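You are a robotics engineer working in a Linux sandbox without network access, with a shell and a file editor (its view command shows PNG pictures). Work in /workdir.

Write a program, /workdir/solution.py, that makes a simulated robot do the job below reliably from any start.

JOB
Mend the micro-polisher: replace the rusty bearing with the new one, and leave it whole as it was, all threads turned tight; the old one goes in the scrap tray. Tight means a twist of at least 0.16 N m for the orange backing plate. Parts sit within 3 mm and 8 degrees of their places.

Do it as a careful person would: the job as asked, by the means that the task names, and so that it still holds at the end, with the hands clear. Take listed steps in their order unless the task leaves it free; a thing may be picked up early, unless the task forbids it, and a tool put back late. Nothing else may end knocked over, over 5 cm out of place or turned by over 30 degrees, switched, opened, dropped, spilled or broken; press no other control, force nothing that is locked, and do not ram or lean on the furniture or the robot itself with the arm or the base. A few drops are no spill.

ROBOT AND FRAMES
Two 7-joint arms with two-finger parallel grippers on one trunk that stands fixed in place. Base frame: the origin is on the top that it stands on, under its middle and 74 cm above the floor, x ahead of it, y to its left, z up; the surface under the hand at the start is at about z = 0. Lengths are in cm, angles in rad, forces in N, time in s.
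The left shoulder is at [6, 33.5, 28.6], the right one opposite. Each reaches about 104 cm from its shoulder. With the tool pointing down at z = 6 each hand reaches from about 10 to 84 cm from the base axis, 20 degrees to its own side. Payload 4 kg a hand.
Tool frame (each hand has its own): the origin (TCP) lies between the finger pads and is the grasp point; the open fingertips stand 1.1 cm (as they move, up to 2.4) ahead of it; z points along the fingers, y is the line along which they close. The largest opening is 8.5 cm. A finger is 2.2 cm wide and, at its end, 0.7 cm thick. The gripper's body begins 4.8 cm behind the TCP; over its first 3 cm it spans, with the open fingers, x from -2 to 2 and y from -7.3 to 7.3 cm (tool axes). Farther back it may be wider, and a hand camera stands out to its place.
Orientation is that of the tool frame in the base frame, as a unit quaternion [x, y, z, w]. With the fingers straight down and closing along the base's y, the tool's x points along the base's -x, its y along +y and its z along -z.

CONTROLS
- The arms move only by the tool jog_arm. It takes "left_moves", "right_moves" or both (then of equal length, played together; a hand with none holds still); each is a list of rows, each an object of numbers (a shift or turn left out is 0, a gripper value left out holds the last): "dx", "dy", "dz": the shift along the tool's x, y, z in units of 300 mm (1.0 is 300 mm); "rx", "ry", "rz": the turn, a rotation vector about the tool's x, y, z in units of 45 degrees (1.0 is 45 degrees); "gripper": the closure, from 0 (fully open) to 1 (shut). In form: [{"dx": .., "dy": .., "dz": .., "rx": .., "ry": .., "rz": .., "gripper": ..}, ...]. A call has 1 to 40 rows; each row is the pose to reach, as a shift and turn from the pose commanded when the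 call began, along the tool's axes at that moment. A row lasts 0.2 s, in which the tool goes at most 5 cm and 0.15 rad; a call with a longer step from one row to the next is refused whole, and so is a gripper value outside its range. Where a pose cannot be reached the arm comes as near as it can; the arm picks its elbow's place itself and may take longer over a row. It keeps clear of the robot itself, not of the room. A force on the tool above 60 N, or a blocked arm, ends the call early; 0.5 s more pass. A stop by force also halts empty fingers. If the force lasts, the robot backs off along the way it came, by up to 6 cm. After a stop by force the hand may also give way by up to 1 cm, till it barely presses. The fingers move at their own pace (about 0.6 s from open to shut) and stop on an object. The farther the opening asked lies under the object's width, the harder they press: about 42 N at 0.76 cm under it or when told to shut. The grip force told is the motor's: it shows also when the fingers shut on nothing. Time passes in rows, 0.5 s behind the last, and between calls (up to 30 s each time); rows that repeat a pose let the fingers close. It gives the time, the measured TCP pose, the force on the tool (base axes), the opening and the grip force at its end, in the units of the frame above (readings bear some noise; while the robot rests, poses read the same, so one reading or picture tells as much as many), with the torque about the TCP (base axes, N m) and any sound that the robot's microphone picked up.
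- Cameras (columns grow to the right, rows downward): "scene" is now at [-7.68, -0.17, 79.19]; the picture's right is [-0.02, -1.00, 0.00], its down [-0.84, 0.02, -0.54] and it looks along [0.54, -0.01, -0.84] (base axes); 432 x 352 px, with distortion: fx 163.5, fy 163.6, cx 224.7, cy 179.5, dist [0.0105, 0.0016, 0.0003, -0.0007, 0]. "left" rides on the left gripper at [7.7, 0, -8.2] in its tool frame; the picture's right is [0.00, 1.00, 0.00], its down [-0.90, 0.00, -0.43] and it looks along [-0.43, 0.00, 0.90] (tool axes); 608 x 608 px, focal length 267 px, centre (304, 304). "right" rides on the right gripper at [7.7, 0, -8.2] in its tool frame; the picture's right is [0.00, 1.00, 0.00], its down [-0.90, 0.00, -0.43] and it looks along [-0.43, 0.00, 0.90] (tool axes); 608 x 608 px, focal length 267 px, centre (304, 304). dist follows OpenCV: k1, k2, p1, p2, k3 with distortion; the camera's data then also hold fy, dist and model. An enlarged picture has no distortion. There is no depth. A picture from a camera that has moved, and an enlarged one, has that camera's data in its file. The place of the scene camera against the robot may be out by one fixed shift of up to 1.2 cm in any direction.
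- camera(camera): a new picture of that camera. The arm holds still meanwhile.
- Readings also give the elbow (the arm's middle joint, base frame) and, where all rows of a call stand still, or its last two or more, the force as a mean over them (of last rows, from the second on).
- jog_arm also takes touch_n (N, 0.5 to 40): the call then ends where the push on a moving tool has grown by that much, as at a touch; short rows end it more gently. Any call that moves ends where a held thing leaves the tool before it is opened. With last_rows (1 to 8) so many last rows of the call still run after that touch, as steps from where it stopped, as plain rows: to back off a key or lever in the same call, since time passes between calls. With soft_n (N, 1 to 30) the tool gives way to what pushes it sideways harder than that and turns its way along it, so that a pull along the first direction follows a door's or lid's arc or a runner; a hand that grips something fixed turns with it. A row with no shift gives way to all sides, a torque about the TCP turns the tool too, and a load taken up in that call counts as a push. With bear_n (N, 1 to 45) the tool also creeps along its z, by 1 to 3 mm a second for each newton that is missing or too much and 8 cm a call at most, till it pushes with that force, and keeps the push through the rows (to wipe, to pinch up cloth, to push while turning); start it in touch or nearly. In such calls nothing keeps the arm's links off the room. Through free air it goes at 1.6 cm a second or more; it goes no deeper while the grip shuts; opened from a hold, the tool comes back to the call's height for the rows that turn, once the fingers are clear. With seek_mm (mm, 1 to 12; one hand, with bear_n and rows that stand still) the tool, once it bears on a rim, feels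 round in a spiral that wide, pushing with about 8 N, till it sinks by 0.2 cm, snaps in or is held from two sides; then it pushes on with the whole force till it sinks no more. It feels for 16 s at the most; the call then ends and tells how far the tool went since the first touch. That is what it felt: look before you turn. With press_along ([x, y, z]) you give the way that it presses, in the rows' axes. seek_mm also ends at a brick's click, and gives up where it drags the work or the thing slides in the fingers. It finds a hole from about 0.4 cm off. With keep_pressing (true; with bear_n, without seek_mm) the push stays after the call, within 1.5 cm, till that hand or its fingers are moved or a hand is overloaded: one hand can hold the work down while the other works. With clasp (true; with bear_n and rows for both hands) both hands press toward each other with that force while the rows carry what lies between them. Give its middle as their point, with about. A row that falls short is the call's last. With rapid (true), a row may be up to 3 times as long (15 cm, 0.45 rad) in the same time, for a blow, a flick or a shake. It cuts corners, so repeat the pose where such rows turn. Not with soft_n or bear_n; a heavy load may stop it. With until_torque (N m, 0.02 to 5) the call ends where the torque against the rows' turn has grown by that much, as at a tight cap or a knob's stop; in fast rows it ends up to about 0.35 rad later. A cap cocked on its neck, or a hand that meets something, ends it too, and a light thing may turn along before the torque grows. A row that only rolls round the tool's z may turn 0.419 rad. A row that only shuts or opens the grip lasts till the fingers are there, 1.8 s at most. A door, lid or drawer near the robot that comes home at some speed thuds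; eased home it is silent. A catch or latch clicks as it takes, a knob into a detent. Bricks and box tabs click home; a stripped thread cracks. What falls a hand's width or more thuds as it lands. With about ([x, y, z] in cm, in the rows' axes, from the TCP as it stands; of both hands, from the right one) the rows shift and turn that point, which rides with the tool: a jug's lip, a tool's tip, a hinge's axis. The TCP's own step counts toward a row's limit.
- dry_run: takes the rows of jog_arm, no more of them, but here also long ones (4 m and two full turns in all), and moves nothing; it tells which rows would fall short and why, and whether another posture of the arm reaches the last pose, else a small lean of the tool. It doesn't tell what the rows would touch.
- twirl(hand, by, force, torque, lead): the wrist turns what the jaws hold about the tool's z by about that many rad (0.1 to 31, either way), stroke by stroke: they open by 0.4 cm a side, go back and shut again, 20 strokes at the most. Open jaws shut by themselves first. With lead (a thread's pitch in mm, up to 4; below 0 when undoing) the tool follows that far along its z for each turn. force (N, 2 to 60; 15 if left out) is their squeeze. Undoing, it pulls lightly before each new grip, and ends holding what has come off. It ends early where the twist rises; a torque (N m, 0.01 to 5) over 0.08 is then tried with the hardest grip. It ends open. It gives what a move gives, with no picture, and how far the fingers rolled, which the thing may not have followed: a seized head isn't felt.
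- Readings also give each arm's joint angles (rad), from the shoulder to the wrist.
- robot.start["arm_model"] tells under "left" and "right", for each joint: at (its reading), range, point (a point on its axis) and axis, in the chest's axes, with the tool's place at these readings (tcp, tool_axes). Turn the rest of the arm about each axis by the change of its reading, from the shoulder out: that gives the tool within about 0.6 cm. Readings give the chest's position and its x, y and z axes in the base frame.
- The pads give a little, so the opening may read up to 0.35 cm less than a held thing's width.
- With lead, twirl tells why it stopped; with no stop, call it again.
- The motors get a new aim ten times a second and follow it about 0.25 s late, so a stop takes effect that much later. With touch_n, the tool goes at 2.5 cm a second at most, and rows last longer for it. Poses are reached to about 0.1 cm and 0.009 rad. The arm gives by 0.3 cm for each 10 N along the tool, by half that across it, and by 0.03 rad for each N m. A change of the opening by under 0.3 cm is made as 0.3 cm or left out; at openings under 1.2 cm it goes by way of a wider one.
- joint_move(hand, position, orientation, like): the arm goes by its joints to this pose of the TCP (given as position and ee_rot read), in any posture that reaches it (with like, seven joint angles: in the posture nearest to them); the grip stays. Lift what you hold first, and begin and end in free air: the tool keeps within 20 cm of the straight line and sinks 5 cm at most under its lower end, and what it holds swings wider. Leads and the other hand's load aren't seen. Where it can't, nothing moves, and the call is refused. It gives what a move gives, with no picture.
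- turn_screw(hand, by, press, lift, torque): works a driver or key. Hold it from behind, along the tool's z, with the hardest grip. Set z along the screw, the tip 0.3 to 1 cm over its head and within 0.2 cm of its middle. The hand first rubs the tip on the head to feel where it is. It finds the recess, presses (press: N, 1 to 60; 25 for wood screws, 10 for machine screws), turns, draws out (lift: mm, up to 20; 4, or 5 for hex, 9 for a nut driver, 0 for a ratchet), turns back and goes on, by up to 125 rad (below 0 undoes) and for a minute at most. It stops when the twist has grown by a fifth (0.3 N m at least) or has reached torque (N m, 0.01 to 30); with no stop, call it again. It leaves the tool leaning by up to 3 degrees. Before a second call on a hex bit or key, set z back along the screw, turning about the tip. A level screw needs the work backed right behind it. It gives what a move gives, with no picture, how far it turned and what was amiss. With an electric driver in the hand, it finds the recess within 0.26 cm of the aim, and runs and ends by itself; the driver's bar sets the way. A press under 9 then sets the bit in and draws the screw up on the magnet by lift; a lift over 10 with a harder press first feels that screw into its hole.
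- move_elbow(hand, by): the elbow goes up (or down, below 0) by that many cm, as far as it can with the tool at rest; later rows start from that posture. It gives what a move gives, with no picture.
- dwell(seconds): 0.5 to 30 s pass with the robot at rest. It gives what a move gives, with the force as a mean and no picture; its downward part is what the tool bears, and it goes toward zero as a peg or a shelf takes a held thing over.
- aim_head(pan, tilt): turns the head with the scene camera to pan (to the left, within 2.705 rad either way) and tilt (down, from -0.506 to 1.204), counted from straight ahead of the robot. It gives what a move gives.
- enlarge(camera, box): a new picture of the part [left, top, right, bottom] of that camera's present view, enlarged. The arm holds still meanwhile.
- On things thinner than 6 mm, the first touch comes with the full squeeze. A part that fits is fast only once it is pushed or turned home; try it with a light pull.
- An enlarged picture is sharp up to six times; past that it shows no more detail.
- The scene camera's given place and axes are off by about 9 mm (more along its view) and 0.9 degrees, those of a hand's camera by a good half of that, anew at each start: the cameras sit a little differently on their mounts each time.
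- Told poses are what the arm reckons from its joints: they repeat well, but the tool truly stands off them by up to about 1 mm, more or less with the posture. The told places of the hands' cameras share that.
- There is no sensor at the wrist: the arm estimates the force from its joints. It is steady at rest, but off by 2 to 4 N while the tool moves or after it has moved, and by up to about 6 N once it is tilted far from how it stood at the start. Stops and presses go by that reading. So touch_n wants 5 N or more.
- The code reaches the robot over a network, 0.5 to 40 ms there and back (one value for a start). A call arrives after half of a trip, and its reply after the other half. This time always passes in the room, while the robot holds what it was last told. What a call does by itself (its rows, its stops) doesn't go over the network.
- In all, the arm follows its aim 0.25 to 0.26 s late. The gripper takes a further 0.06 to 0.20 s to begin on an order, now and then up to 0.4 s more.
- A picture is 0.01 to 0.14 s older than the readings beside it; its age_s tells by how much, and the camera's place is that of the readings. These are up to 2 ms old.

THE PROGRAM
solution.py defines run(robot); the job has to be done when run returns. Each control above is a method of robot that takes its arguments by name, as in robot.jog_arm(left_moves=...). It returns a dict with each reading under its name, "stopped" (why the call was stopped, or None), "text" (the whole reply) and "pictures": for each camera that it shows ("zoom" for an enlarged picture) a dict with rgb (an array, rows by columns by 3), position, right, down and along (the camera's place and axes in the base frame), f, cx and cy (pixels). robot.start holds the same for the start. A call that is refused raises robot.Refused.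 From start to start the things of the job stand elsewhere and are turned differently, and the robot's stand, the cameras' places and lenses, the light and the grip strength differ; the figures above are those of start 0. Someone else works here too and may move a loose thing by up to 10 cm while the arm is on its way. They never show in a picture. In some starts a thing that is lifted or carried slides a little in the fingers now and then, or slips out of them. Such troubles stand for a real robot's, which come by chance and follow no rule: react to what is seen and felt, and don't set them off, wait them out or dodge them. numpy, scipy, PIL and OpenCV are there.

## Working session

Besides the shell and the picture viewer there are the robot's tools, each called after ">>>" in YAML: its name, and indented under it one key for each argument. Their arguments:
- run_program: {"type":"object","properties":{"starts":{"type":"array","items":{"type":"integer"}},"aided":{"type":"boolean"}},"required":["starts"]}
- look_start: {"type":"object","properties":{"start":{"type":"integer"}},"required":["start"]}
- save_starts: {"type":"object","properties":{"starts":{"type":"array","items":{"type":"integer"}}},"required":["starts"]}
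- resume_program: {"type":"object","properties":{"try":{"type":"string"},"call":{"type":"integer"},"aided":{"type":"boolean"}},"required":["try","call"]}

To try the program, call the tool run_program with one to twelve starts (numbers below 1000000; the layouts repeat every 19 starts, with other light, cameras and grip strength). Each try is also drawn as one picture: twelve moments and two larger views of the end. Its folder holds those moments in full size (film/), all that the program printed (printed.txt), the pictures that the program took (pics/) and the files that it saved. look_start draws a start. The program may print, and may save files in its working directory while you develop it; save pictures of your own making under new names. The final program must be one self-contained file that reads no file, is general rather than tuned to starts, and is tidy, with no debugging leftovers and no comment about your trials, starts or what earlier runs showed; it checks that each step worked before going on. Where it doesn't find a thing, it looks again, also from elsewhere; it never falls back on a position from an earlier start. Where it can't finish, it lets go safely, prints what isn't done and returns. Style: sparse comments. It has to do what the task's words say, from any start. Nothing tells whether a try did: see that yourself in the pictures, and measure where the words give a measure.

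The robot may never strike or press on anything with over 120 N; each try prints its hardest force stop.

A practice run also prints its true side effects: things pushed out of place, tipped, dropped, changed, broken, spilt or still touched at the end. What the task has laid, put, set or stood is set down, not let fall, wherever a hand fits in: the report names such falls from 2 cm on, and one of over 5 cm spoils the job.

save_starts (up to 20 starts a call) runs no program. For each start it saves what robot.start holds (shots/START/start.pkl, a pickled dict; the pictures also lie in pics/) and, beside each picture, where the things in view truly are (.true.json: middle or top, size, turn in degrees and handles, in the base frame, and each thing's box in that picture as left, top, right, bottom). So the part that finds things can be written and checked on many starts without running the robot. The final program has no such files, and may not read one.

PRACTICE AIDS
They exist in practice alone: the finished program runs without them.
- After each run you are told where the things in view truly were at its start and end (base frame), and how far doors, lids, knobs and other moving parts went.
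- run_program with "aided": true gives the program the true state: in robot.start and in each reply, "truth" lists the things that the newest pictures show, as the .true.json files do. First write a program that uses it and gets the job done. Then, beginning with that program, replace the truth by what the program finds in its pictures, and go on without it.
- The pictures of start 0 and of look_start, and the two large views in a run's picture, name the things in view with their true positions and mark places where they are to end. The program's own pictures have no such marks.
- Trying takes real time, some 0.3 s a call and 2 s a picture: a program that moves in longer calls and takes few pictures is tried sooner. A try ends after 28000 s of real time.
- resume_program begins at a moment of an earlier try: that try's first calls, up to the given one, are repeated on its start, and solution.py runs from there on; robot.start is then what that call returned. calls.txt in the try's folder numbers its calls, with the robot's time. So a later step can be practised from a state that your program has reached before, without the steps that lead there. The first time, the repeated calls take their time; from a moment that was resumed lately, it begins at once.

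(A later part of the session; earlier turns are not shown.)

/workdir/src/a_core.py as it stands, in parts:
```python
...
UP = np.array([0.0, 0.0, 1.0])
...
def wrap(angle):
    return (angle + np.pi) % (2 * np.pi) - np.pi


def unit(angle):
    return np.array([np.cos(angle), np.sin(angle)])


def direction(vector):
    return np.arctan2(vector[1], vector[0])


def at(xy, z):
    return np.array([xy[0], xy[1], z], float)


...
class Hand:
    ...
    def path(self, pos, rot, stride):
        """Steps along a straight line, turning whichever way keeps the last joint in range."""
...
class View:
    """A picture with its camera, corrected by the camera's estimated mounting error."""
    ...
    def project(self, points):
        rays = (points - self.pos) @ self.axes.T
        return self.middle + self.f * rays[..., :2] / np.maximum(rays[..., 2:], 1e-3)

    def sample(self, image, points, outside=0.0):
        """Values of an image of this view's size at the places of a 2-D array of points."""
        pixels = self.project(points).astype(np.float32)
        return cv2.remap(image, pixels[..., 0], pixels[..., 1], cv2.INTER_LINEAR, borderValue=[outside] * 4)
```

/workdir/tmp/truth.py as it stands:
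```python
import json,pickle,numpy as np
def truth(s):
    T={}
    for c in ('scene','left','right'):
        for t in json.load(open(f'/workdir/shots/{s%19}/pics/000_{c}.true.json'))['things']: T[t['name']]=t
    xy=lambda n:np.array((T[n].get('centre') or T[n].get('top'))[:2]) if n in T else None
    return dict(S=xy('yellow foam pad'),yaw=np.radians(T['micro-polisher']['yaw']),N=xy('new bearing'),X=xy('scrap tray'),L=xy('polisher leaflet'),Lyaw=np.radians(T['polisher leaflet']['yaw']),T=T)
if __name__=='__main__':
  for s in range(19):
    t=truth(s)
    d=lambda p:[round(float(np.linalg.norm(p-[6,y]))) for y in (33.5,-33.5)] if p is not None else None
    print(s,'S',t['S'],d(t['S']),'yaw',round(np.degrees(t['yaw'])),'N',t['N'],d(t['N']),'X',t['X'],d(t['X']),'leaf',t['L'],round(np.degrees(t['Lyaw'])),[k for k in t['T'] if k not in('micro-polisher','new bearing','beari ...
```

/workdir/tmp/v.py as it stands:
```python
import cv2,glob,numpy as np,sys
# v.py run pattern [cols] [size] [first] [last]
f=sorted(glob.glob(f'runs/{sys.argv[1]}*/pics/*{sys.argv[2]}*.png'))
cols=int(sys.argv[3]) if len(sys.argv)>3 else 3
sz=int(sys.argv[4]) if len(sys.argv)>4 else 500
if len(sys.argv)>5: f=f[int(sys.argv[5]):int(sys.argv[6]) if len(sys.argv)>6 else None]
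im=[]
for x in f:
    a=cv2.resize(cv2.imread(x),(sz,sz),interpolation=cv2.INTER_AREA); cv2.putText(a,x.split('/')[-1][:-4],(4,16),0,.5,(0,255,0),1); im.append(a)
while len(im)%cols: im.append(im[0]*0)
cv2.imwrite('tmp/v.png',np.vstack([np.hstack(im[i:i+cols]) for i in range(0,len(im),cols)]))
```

View /workdir/tmp/v.png

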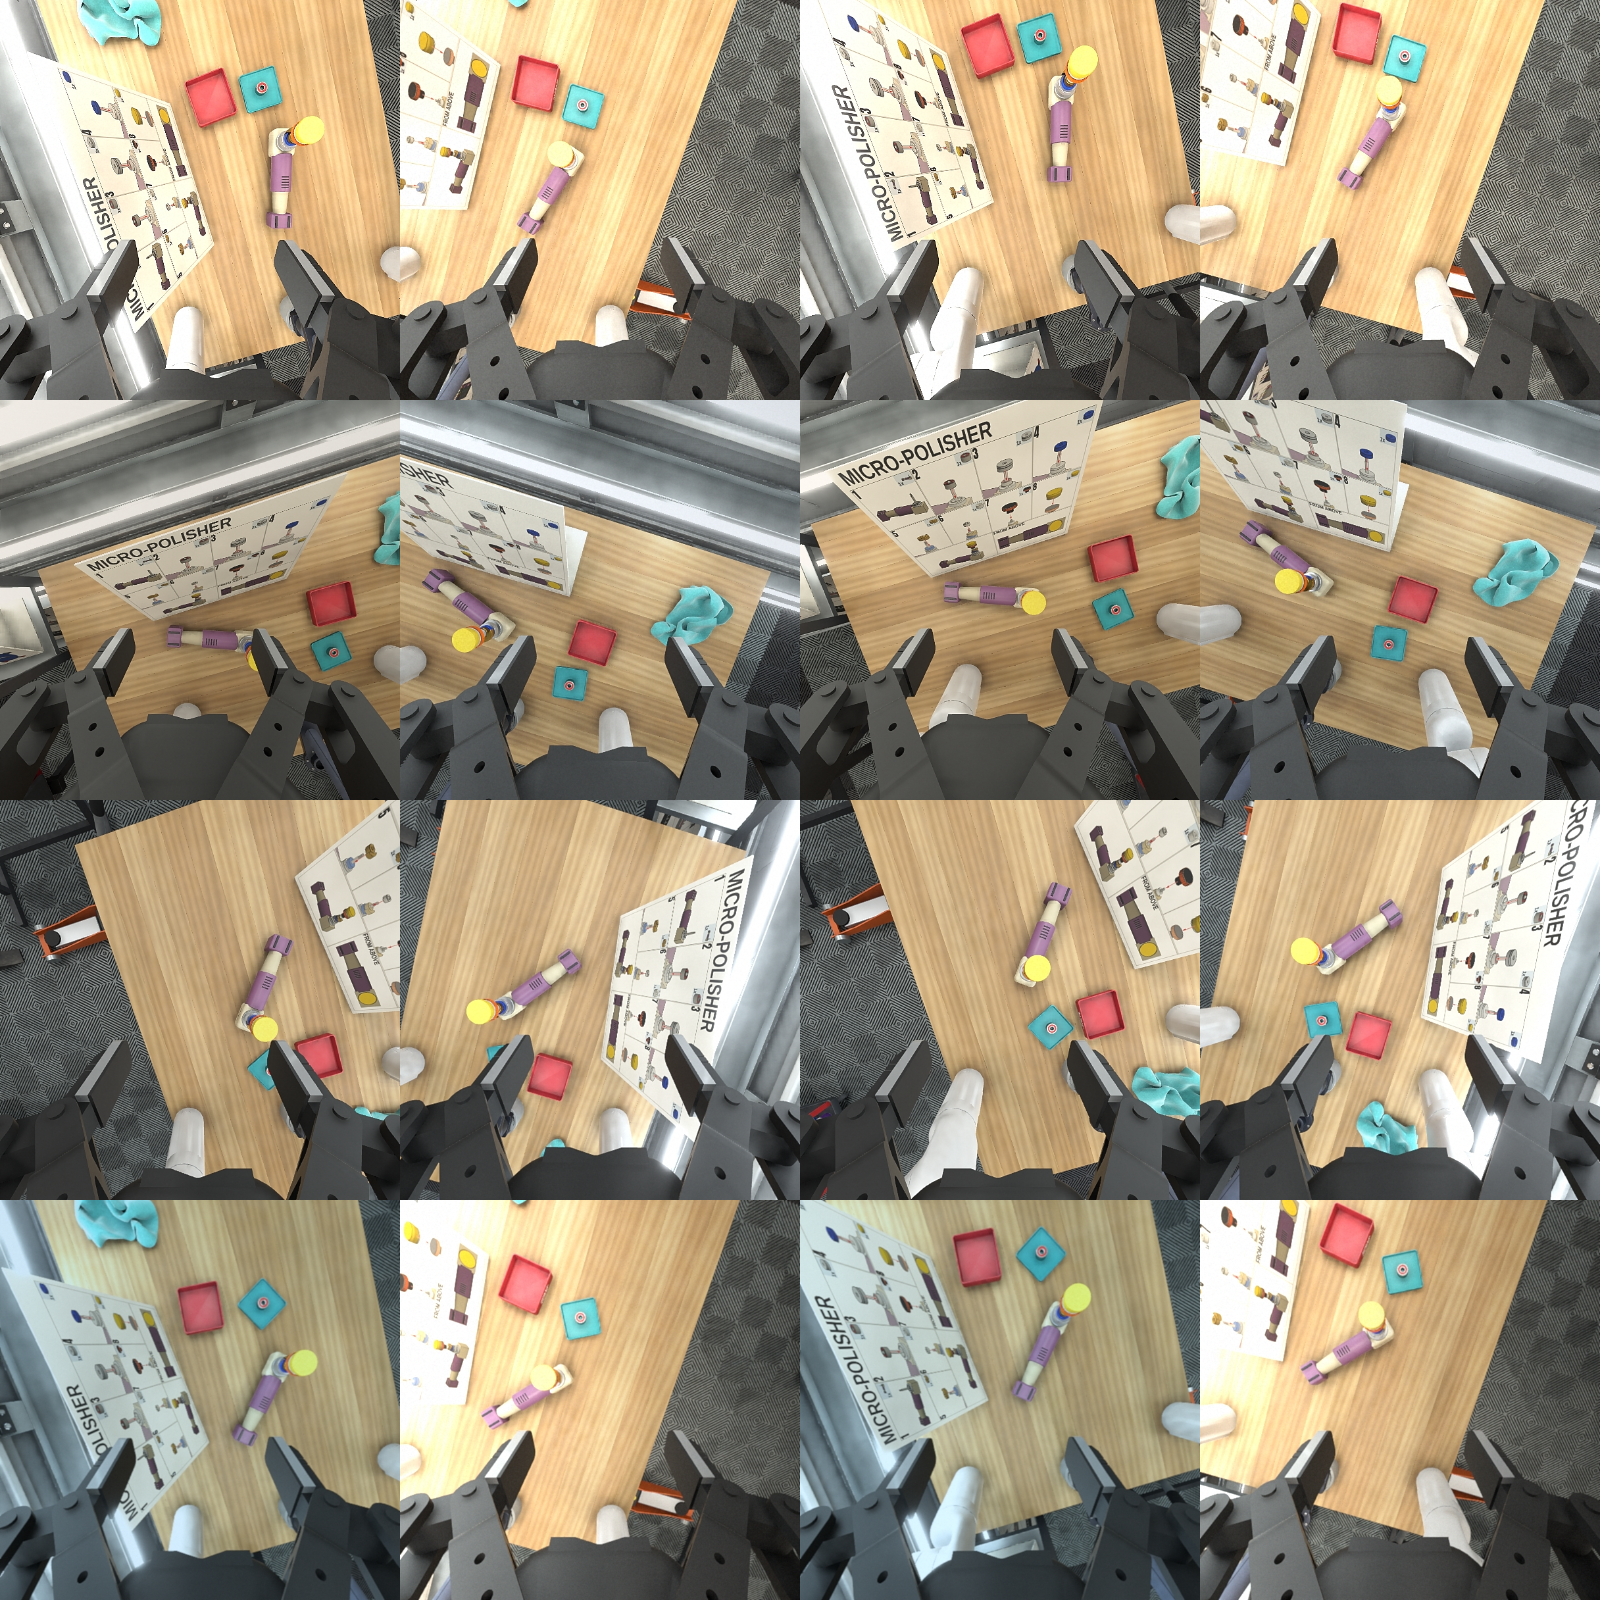

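```bash
cd /workdir; cat > src/b_survey.py <<'E'
CELL = 0.5
GRID = np.stack(np.meshgrid(np.arange(-10, 96, CELL), np.arange(-62, 62, CELL), indexing='ij'), -1)
WOOD = np.array([200.0, 165.0, 115.0])
HUES = {'wood': (36, 24, 0.2), 'purple': (305, 42, 0.1), 'red': (357, 16, 0.33), 'teal': (182, 28, 0.2),
        'yellow': (58, 12, 0.4)}


def wood_colour(view):
    pixels = view.rgb[::4, ::4].reshape(-1, 3).astype(float)
    red, green, blue = pixels.T
    warm = (green > 1.12 * blue) & (red > 0.95 * green) & (red < 1.5 * green) & (red > 50)
    return np.median(pixels[warm], axis=0) if warm.sum() > 200 else WOOD


def colour_masks(view):
    """Masks by colour name, with the colours balanced on the wooden top; 'seen' leaves out the fingers."""
    balanced = cv2.GaussianBlur(view.rgb * (WOOD / wood_colour(view) / 255).astype(np.float32), (0, 0), 0.8)
    hue, saturation, value = cv2.split(cv2.cvtColor(balanced, cv2.COLOR_RGB2HSV))
    rows, columns = np.indices(hue.shape) / len(hue)
    seen = (rows < 0.58) | ((abs(columns - 0.5) < 0.16) & (rows < 0.82))
    masks = {name: seen & (abs((hue - middle + 180) % 360 - 180) < width) & (saturation > least) & (value > 0.25)
             for name, (middle, width, least) in HUES.items()}
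    return {name: mask.astype(np.float32) for name, mask in dict(masks, seen=seen).items()}


def patch(u0, u1, v0, v1):
    """Points that fill a rectangle and its mirror image across the u axis."""
    u, v = np.meshgrid(np.arange(u0, u1 + 0.01, 0.4), np.arange(v0, v1 + 0.01, 0.4))
    return np.r_[np.c_[u.ravel(), v.ravel()], np.c_[u.ravel(), -v.ravel()]]


def annulus(inner, outer):
    points = patch(-outer, outer, 0.2, outer)
    radii = np.linalg.norm(points, axis=1)
    return points[(radii >= inner) & (radii <= outer)]


# Templates: (colour, height, points round the thing's own origin, weight).
BODY = [('purple', 4.0, patch(-12.8, -4.0, 0.2, 2.6), 0.3), ('purple', 4.0, patch(-23.0, -19.4, 0.2, 2.6), 0.2),
        ('purple', 4.0, patch(-18.4, -14.0, 0.2, 2.6), -0.2), ('purple', 4.0, patch(-23.0, -4.0, 3.4, 4.6), -0.3),
        ('wood', 0.0, patch(-22.0, -6.0, 5.0, 6.2), 0.3), ('yellow', 15.2, annulus(0, 2.6), 0.2)]
SCRAP_TRAY = [('red', 1.2, annulus(0, 5.6), 1.0), ('red', 1.2, annulus(7.0, 9.0), -0.6)]
PARTS_TRAY = [('teal', 0.8, annulus(2.4, 4.8), 1.0), ('teal', 1.5, annulus(0, 1.2), -0.2),
              ('teal', 0.8, annulus(6.4, 8.4), -0.8)]


class Table:
    """What the hand cameras' overviews show, laid onto a grid over the top."""

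    def __init__(self, views):
        self.views = [(view, colour_masks(view)) for view in views]
        self.layers = {}
        bare = self.count('wood', 0.0) > 0.6
        low = cv2.dilate(np.uint8((self.share('red', 1.2) > 0.4) | (self.share('teal', 1.0) > 0.4)), np.ones((5, 5)))
        self.room, self.headroom = (
            cv2.distanceTransform(cv2.morphologyEx(np.uint8(free), cv2.MORPH_CLOSE, np.ones((2, 2))), cv2.DIST_L2, 5) * CELL
            for free in (bare & (low == 0), bare | (low > 0)))

    def count(self, colour, z):
        if (colour, z) not in self.layers:
            points = np.dstack([GRID, np.full(GRID.shape[:2], z)])
            self.layers[colour, z] = sum(view.sample(masks[colour], points) for view, masks in self.views)
        return self.layers[colour, z]

    def share(self, colour, z):
        return self.count(colour, z) / np.maximum(self.count('seen', z), 1)

    @staticmethod
    def read(layer, points):
        cells = ((np.asarray(points)[..., :2] - GRID[0, 0]) / CELL).astype(np.float32)
        flat = cells.reshape(-1, cells.shape[-2] if cells.ndim > 1 else 1, 2)
        return cv2.remap(layer, flat[..., 1], flat[..., 0], cv2.INTER_LINEAR).reshape(cells.shape[:-1])

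    def match(self, template, places, yaw):
        turn = np.array([unit(yaw), unit(yaw + np.pi / 2)])
        return sum(weight * self.read(self.share(colour, z), places[:, None] + points @ turn).mean(1)
                   for colour, z, points, weight in template)

    def find(self, template, turns=False):
        """The best match of a template: place, yaw and score."""
        colour, z, points, _ = template[0]
        seeds = GRID[::2, ::2][self.share(colour, z)[::2, ::2] > 0.4]
        if not len(seeds):
            return None, 0.0, 0.0
        middle = points.mean(0)[0]
        yaws, centres, step = np.arange(0, 2 * np.pi, 0.12) if turns else [0.0], seeds, 0.25
        if not turns:
            centres = np.r_[seeds, seeds + [2.0, 0.0]]
        for spread in (0.025, 0.008, None):
            scores = np.array([self.match(template, centres - middle * unit(yaw), yaw) for yaw in yaws])
            best = np.unravel_index(scores.argmax(), scores.shape)
            yaw, centre = yaws[best[0]], centres[best[1]]
            if spread:
                yaws = yaw + spread * np.arange(-4, 5) if turns else [0.0]
                centres = centre + step * np.array(list(product(range(-4, 5), repeat=2)))
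                step /= 2.5
        return centre - middle * unit(yaw), wrap(yaw), scores.max()


E
cat > tmp/t_survey.py <<'E'
import sys,time,pickle,glob
sys.path.insert(0,'tmp')
exec(open('src/a_core.py').read()+open('src/b_survey.py').read())
from truth import truth
np.set_printoptions(precision=2,suppress=True)
ims=[]
for f in sorted(glob.glob('runs/015_start*/survey.pkl')):
    s=int(f.split('start')[1].split('/')[0]); t=truth(s)
    pics,T=pickle.load(open(f,'rb'))
    t0=time.time()
    tb=Table([View(p,np.zeros(6)) for p in pics[int(sys.argv[1]):]])
    S,yaw,sc=tb.find(BODY,True); X,_,sx=tb.find(SCRAP_TRAY); N,_,sn=tb.find(PARTS_TRAY)
    print(s,'S',S-t['S'],'%.1f'%np.degrees(wrap(yaw-t['yaw'])),'%.2f'%sc,'X',X-t['X'],'%.2f'%sx,'N',N-t['N'],'%.2f'%sn,'%.1fs'%(time.time()-t0))
    im=np.dstack([np.clip(tb.room*20,0,255),np.clip(tb.headroom*20,0,255),255*(tb.headroom==0)]).astype(np.uint8)
    ims.append(cv2.resize(im[::-1,::-1],None,fx=1.5,fy=1.5))
cv2.imwrite('tmp/v.png',np.vstack([np.hstack(ims[i:i+4]) for i in range(0,12,4)]))
E
python tmp/t_survey.py 2; python tmp/t_survey.py 0
```

```text
0 S [ 0.07 -0.51] 0.3 0.90 X [-0.05 -0.25] 0.93 N [-0.1 -0.3] 0.96 0.8s
1 S [ 0.05 -0.6 ] -1.7 0.81 X [ 0.35 -0.1 ] 0.88 N [ 0.2 -0.5] 0.86 0.6s
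10 S [ 0.35 -0.44] -1.0 0.82 X [0.2  0.15] 0.91 N [0.15 0.  ] 0.87 0.5s
11 S [-0.45 -0.17] 0.1 0.89 X [-0.9  0. ] 0.92 N [-0.25  0.1 ] 0.97 0.6s
13 S [-0.07 -0.33] -0.0 0.92 X [-0.5 -0.6] 0.93 N [-0.2 -0.3] 0.97 0.6s
14 S [ 0.35 -0.51] -0.9 0.90 X [ 1.  -0.4] 0.92 N [ 0.6  -0.65] 0.96 0.5s
15 S [ 0.31 -0.2 ] -0.3 0.82 X [0.8 0.2] 0.93 N [ 0.5 -0.1] 0.97 0.5s
2 S [0.31 0.59] -0.1 0.88 X [-0.6  0.7] 0.90 N [0.1  0.65] 0.91 0.7s
3 S [ 0.18 -0.19] -0.2 0.83 X [ 0.15 -0.4 ] 0.93 N [ 0.1 -0.1] 0.95 0.7s
4 S [0.16 0.44] 0.2 0.84 X [-0.2  -0.05] 0.92 N [-0.4  0.1] 0.93 0.5s
7 S [-0.32 -0.17] 0.2 0.84 X [ 0.  -0.1] 0.91 N [-0.  -0.1] 0.97 0.6s
8 S [0.17 0.17] 0.3 0.89 X [-0.   0.2] 0.93 N [-0.25  0.3 ] 0.96 0.6s
0 S [ 0.07 -0.26] 0.3 0.89 X [-0.05 -0.2 ] 0.92 N [-0.1  -0.15] 0.95 0.9s
1 S [ 0.05 -0.6 ] -1.7 0.79 X [ 0.25 -0.1 ] 0.88 N [ 0.1 -0.5] 0.89 0.6s
10 S [ 0.26 -0.09] -1.0 0.82 X [0.15 0.15] 0.92 N [0.15 0.  ] 0.87 0.8s
11 S [-0.3  -0.07] 0.1 0.88 X [-0.65 -0.1 ] 0.91 N [-0.    0.05] 0.94 0.8s
13 S [-0.02 -0.23] -0.0 0.91 X [-0.5 -0.6] 0.93 N [-0.2 -0.3] 0.97 0.6s
14 S [ 0.14 -0.54] -1.4 0.88 X [ 0.85 -0.4 ] 0.91 N [ 0.35 -0.55] 0.94 0.6s
15 S [ 0.21 -0.2 ] -0.3 0.77 X [0.5 0.2] 0.91 N [ 0.35 -0.1 ] 0.95 0.6s
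2 S [0.21 0.34] -0.1 0.84 X [-0.7   0.05] 0.86 N [-0.05  0.3 ] 0.86 0.6s
3 S [ 0.2  -0.01] 0.2 0.83 X [ 0.15 -0.25] 0.93 N [-0.    0.05] 0.94 0.6s
4 S [0.29 0.27] -0.0 0.84 X [-0.2   0.05] 0.93 N [-0.4  0.2] 0.94 0.6s
7 S [-0.41 -0.08] -0.3 0.80 X [0. 0.] 0.92 N [-0.  -0.1] 0.92 0.6s
8 S [0.17 0.17] 0.3 0.88 X [-0.   0.2] 0.93 N [-0.25  0.3 ] 0.96 0.7s
```

View /workdir/tmp/v.png

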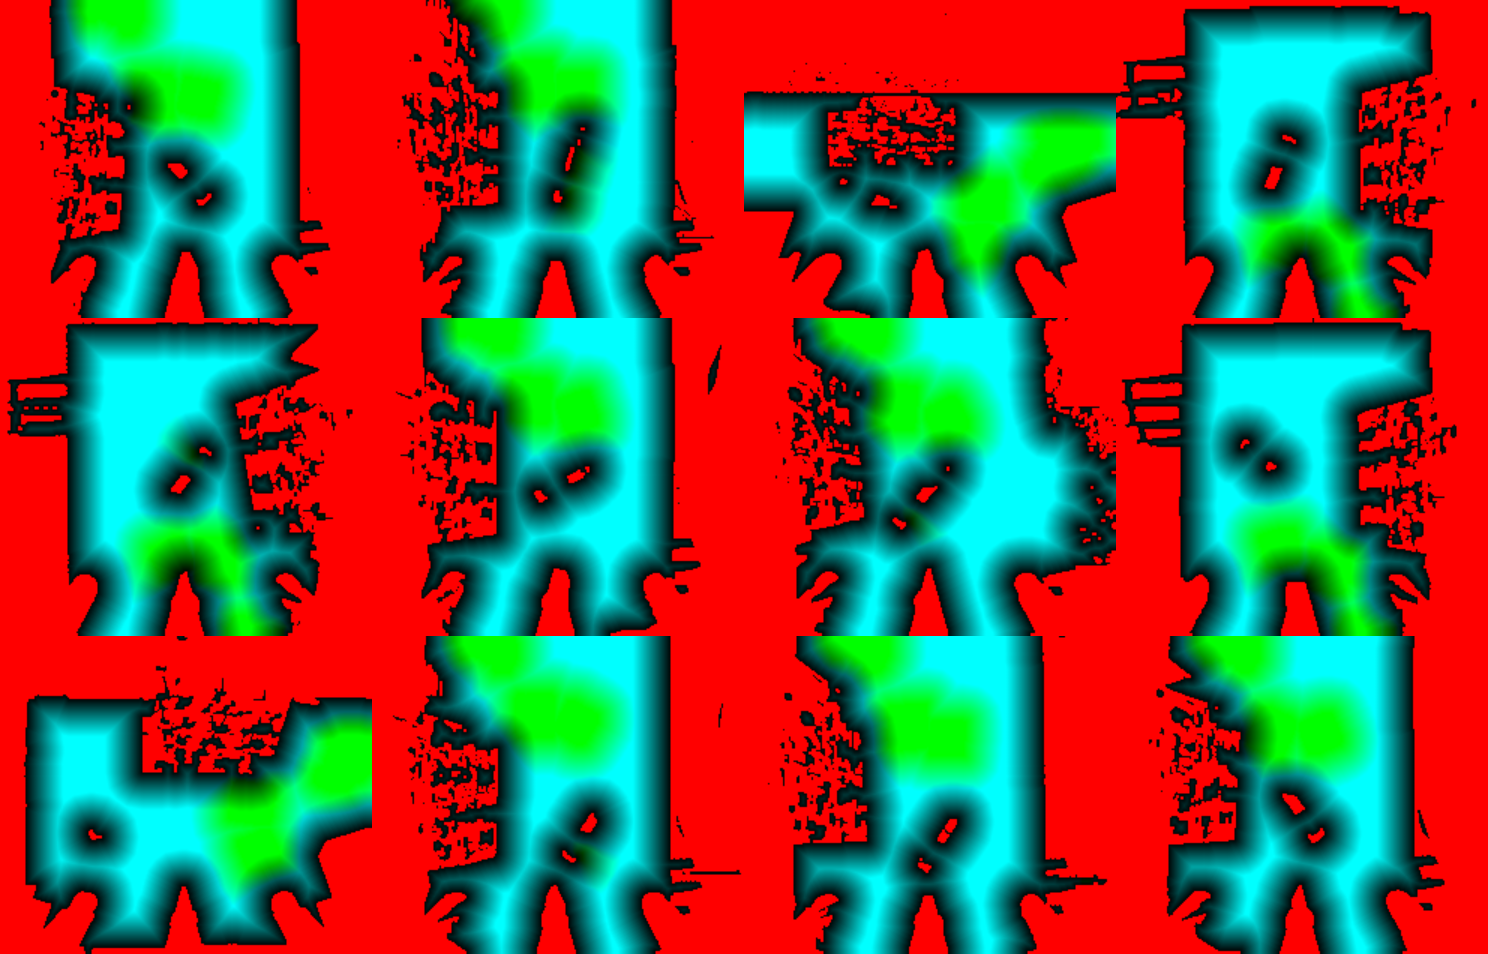

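```bash
cd /workdir; python - <<'E'
s=open('src/b_survey.py').read()
s=s.replace("""    return {name: mask.astype(np.float32) for""","""    masks['wood'] = cv2.morphologyEx(np.uint8(masks['wood'] & (value > 0.45)), cv2.MORPH_OPEN, np.ones((11, 11)))
    return {name: mask.astype(np.float32) for""")
s=s.replace("'wood': (36, 24, 0.2)","'wood': (36, 22, 0.24)")
s=s.replace("bare = self.count('wood', 0.0) > 0.6","bare = (self.count('wood', 0.0) > 1.5) | (self.share('wood', 0.0) > 0.6)")
s=s.replace("cv2.MORPH_CLOSE, np.ones((2, 2))","cv2.MORPH_CLOSE, np.ones((3, 3))")
open('src/b_survey.py','w').write(s)
E
python tmp/t_survey.py 0
```

```text
0 S [ 0.07 -0.26] 0.3 0.89 X [-0.05 -0.2 ] 0.92 N [-0.1  -0.15] 0.95 1.0s
1 S [ 0.05 -0.6 ] -1.7 0.79 X [ 0.25 -0.1 ] 0.88 N [ 0.1 -0.5] 0.89 0.8s
10 S [ 0.26 -0.19] -1.0 0.82 X [0.15 0.15] 0.92 N [0.15 0.  ] 0.87 0.6s
11 S [-0.3  -0.07] 0.1 0.88 X [-0.65 -0.1 ] 0.91 N [-0.    0.05] 0.94 0.7s
13 S [-0.02 -0.23] -0.0 0.91 X [-0.5 -0.6] 0.93 N [-0.2 -0.3] 0.97 0.7s
14 S [ 0.19 -0.52] -1.0 0.88 X [ 0.85 -0.4 ] 0.91 N [ 0.35 -0.55] 0.94 0.7s
15 S [ 0.21 -0.2 ] -0.3 0.77 X [0.5 0.2] 0.91 N [ 0.35 -0.1 ] 0.95 0.7s
2 S [0.21 0.34] -0.1 0.84 X [-0.7   0.05] 0.86 N [-0.05  0.3 ] 0.86 0.6s
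3 S [ 0.2  -0.01] 0.2 0.82 X [ 0.15 -0.25] 0.93 N [-0.    0.05] 0.94 0.6s
4 S [0.29 0.27] -0.0 0.84 X [-0.2   0.05] 0.93 N [-0.4  0.2] 0.94 0.6s
7 S [-0.41 -0.08] -0.3 0.80 X [0. 0.] 0.92 N [-0.  -0.1] 0.92 0.6s
8 S [0.17 0.17] 0.3 0.88 X [-0.   0.2] 0.93 N [-0.25  0.3 ] 0.96 0.7s
```

View /workdir/tmp/v.png

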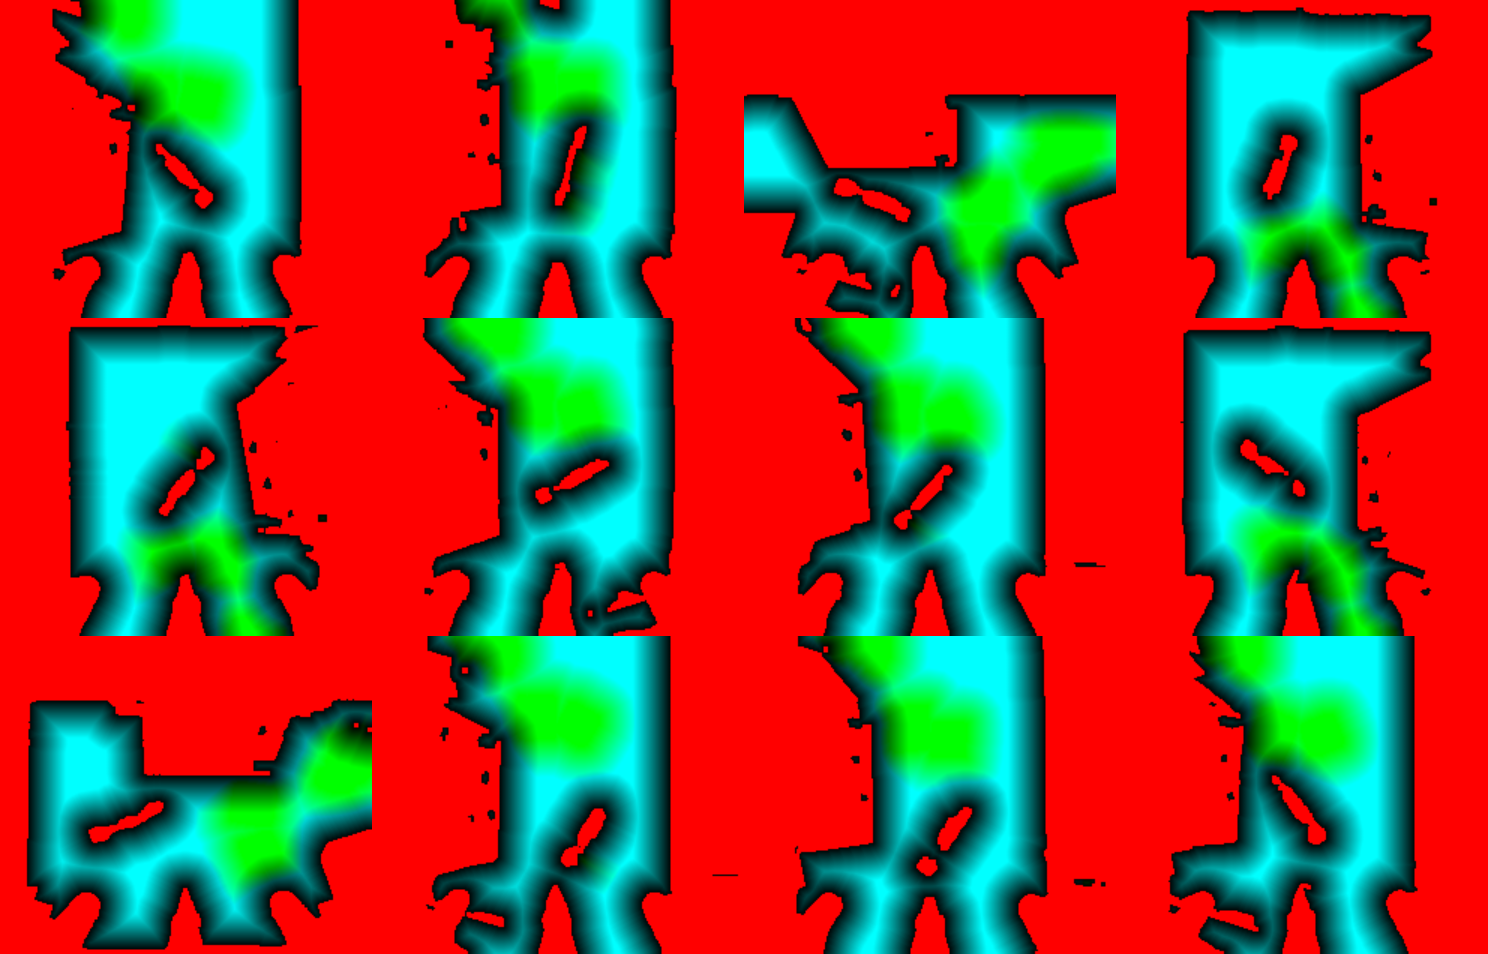

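```bash
cd /workdir; cat > src/c_parts.py <<'E'
@dataclass(eq=False)
class Part:
    name: str
    radius: float
    height: float
    seat: float         # height of its underside on the polisher
    rings: tuple        # radii of the circles seen on its top
    wall: float         # how far its outer wall reaches down
    inset: float        # fingertips above its underside when gripped
    width: float        # the opening that holds it
    colour: str
    winged: bool = False

    @property
    def top(self):
        return self.seat + self.height


PAD = Part('foam pad', 2.68, 2.0, 13.2, (2.68,), 2.0, 0.2, 5.3, 'yellow')
PLATE = Part('backing plate', 2.56, 2.6, 10.6, (2.56, 2.4), 1.0, 1.2, 5.07, 'dark')
SPACER = Part('spacer', 1.1, 1.0, 9.5, (1.1, 0.53), 1.0, 0.2, 2.2, 'pale')
WEIGHT = Part('counterweight', 1.35, 1.1, 8.4, (1.35, 0.53), 1.1, 0.2, 3.8, 'brass', winged=True)
SEAL = Part('dust seal', 1.7, 0.9, 7.5, (1.68, 0.53), 0.9, 0.15, 3.4, 'blue')
COVER = Part('bearing cover', 2.15, 1.4, 6.1, (2.1, 0.55), 1.4, 0.3, 4.28, 'pale')
OLD = Part('rusty bearing', 1.5, 1.4, 5.6, (1.48, 1.2, 0.72), 1.4, 0.6, 3.0, 'rust')
NEW = Part('new bearing', 1.5, 1.4, 5.6, (1.48, 1.2, 0.72), 1.4, 0.6, 2.92, 'red')
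STACK = [PAD, PLATE, SPACER, WEIGHT, SEAL, COVER]
WING, WING_SPAN = 2.42, 1.12
SPINDLE_TOP = 11.6


@dataclass
class Sighting:
    pos: np.ndarray     # middle of the top face
    yaw: float
    tilt: float
    score: float


def arc(radius, z, middle, span, count):
    angles = middle + span * (np.arange(count) * 2 + 1 - count) / count
    cos, sin, zero = np.cos(angles), np.sin(angles), np.zeros(count)
    return np.c_[radius * cos, radius * sin, zero + z, -sin, cos, zero]


def outline(part, facing):
    """Edge points with their directions, for a camera that stands toward `facing`."""
    if part.winged:
        foot = WING * np.cos(WING_SPAN)
        chord = [[foot, side * v, 0, 0, 1, 0] for side in (-1, 1) for v in np.linspace(1.1, 2.0, 8)]
        return np.r_[arc(part.rings[0], 0, np.pi, 2.3, 28), arc(part.rings[1], 0, 0, np.pi, 20),
                     arc(WING, 0, 0, WING_SPAN, 20), chord]
    rings = [arc(r, 0, 0, np.pi, 40 if r == part.rings[0] else 24) for r in part.rings]
    return np.concatenate(rings + [arc(part.radius, -part.wall, facing, 1.2, 12)])


def edge_field(view, blur):
    """Per pixel, the edge's doubled angle as a vector whose length levels off with the contrast."""
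    smooth = cv2.GaussianBlur(view.rgb.astype(np.float32), (0, 0), blur)
    gx, gy = (cv2.Sobel(smooth, cv2.CV_32F, *order, scale=blur * 2.5 / 8) for order in ((1, 0), (0, 1)))
    xx, yy, xy = (gx * gx).sum(2), (gy * gy).sum(2), (gx * gy).sum(2)
    size = np.sqrt(xx + yy) + 1e-3
    return np.dstack([yy - xx, -2 * xy]) / (size * (size + 25))[..., None]


def edge_score(view, field, edges, places):
    """How well the edges, shifted to each of the places, follow the picture's edges."""
    scores = []
    for some in np.array_split(places, 1 + len(places) // 4000):
        points = some[:, None] + edges[:, :3]
        way = view.project(points + 0.01 * edges[:, 3:]) - view.project(points)
        u, v = way[..., 0], way[..., 1]
        found = view.sample(field, points)
        scores.append(((found[..., 0] * (u * u - v * v) + found[..., 1] * 2 * u * v) / (u * u + v * v + 1e-12)).mean(1))
    return np.concatenate(scores)


def locate(view, part, guess, reach, depth=0.0, yaw=0.0, turn=0.0, tilt=0.0, step=0.1, favour=None):
    """Fit a part's outline within `reach` and `depth` of a guess, `turn` of a yaw and `tilt` of level."""
    sight = view.pos - guess
    ahead = at(unit(direction(sight)), 0)
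    across = np.cross(UP, ahead)
    axes = np.array([ahead, across, sight / sight[2]])
    spans = np.array([reach, reach, depth, turn if part.winged else 0.0, tilt])
    steps = step * np.array([1.0, 1.0, 5.0, 1.0, 1.5])
    counts, best = np.ceil(spans / steps).astype(int), np.zeros(5)
    while True:
        field = edge_field(view, max(1.1, 0.6 * steps[0] * view.f / np.linalg.norm(sight)))
        ranges = [b + s * np.arange(-n, n + 1) for b, s, n in zip(best, steps, counts)]
        shifts = np.stack(np.meshgrid(*ranges[:3], indexing='ij'), -1).reshape(-1, 3)
        places = guess + shifts @ axes
        bonus, favour, score = favour(places) if favour else 0.0, None, -np.inf
        for spin, lean in product(*ranges[3:]):
            rot = Rot.from_rotvec(lean * across) * Rot.from_euler('z', yaw + spin)
            edges = rot.apply(outline(part, direction(sight) - yaw - spin).reshape(-1, 3)).reshape(-1, 6)
            scores = edge_score(view, field, edges, places)
            k = np.argmax(scores + bonus)
            if (scores + bonus)[k] > score:
                score, quality, best = (scores + bonus)[k], scores[k], np.r_[shifts[k], spin, lean]
        if steps[0] < 0.015:
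            return Sighting(guess + best[:3] @ axes, wrap(yaw + best[3]), best[4], quality)
        steps, counts = steps / 2.2, 3 * (spans > 0)


E
cat > tmp/t_ring.py <<'E'
import sys,time,json,glob
exec(open('src/a_core.py').read()+open('src/c_parts.py').read())
np.set_printoptions(precision=2,suppress=True)
def load(f):
    c=json.load(open(f[:-4]+'.json')); c['rgb']=cv2.imread(f)[...,::-1].copy(); return View(c,np.zeros(6))
def centre(v,z,px=(304,304)):
    r=np.r_[(np.array(px)-v.middle)/v.f,1]@v.axes
    return v.pos+r*(z-v.pos[2])/r[2]
def draw(v,part,s):
    im=v.rgb[...,::-1].copy(); sight=v.pos-s.pos; across=np.cross(UP,at(unit(direction(sight)),0))
    rot=Rot.from_rotvec(s.tilt*across)*Rot.from_euler('z',s.yaw)
    for p in v.project(s.pos+rot.apply(outline(part,direction(sight)-s.yaw)[:,:3])): cv2.circle(im,tuple(int(round(x)) for x in p),2,(0,255,0),-1)
    return im
if __name__=='__main__':
  ims=[]
  for n,part,z in [('097',PLATE,2.6),('124',SPACER,1),('152',WEIGHT,1.1),('177',SEAL,.9),('205',COVER,1.4),('209',OLD,7),('101',SPACER,10.5),('129',WEIGHT,9.5),('156',SEAL,8.4),('182',COVER,7.5)]:
    v=load(f'runs/009_start1/pics/{n}_zoom.png'); t0=time.time()
    g=centre(v,z)
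    s=locate(v,part,g,2.0,turn=np.pi); s2=locate(v,part,s.pos,.3,depth=1.5,yaw=s.yaw,turn=.1,tilt=.3)
    print(n,part.name,s.pos,'%.2f %.2f'%(s.yaw,s.score),'|',s2.pos,'%.2f %.3f %.2f'%(s2.yaw,s2.tilt,s2.score),'%.1f'%(time.time()-t0))
    ims.append(cv2.resize(draw(v,part,s2)[80:530,80:530],(380,380)))
  cv2.imwrite('tmp/v.png',np.vstack([np.hstack(ims[i:i+5]) for i in (0,5)]))
E
python tmp/t_ring.py; python tmp/v.py 010 zoom 6 300; cp tmp/v.png tmp/m1.png;  python tmp/t_ring.py >/dev/null
```

```text
097 backing plate [ 43.77 -21.8    2.6 ] 0.00 0.66 | [ 43.74 -21.79   2.55] 0.00 0.000 0.66 0.3
124 spacer [ 57.71 -16.83   1.  ] 0.00 0.65 | [ 57.49 -16.76   0.55] 0.00 0.037 0.77 0.3
152 counterweight [ 57.65 -23.85   1.1 ] -0.22 0.51 | [ 57.41 -23.8    0.69] -0.39 -0.012 0.71 1.9
177 dust seal [ 51.66 -26.89   0.9 ] 0.00 0.70 | [ 51.55 -26.86   0.67] 0.00 0.031 0.71 0.3
205 bearing cover [ 43.58 -28.81   1.4 ] 0.00 0.61 | [ 43.42 -28.77   1.18] 0.00 -0.014 0.78 0.3
209 rusty bearing [49.46 -6.67  7.  ] 0.00 0.47 | [50.14 -6.89  8.06] 0.00 0.331 0.45 0.3
101 spacer [49.52 -6.86 10.5 ] 0.00 0.53 | [49.32 -6.79 10.11] 0.00 0.028 0.62 0.3
129 counterweight [49.54 -6.81  9.5 ] -0.26 0.38 | [49.16 -6.7   8.9 ] -0.36 0.028 0.52 1.9
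156 dust seal [49.46 -6.76  8.4 ] 0.00 0.49 | [49.6  -6.79  8.34] 0.00 0.331 0.50 0.3
182 bearing cover [49.49 -6.76  7.5 ] 0.00 0.49 | [49.38 -6.69  7.22] 0.00 0.033 0.55 0.3
```

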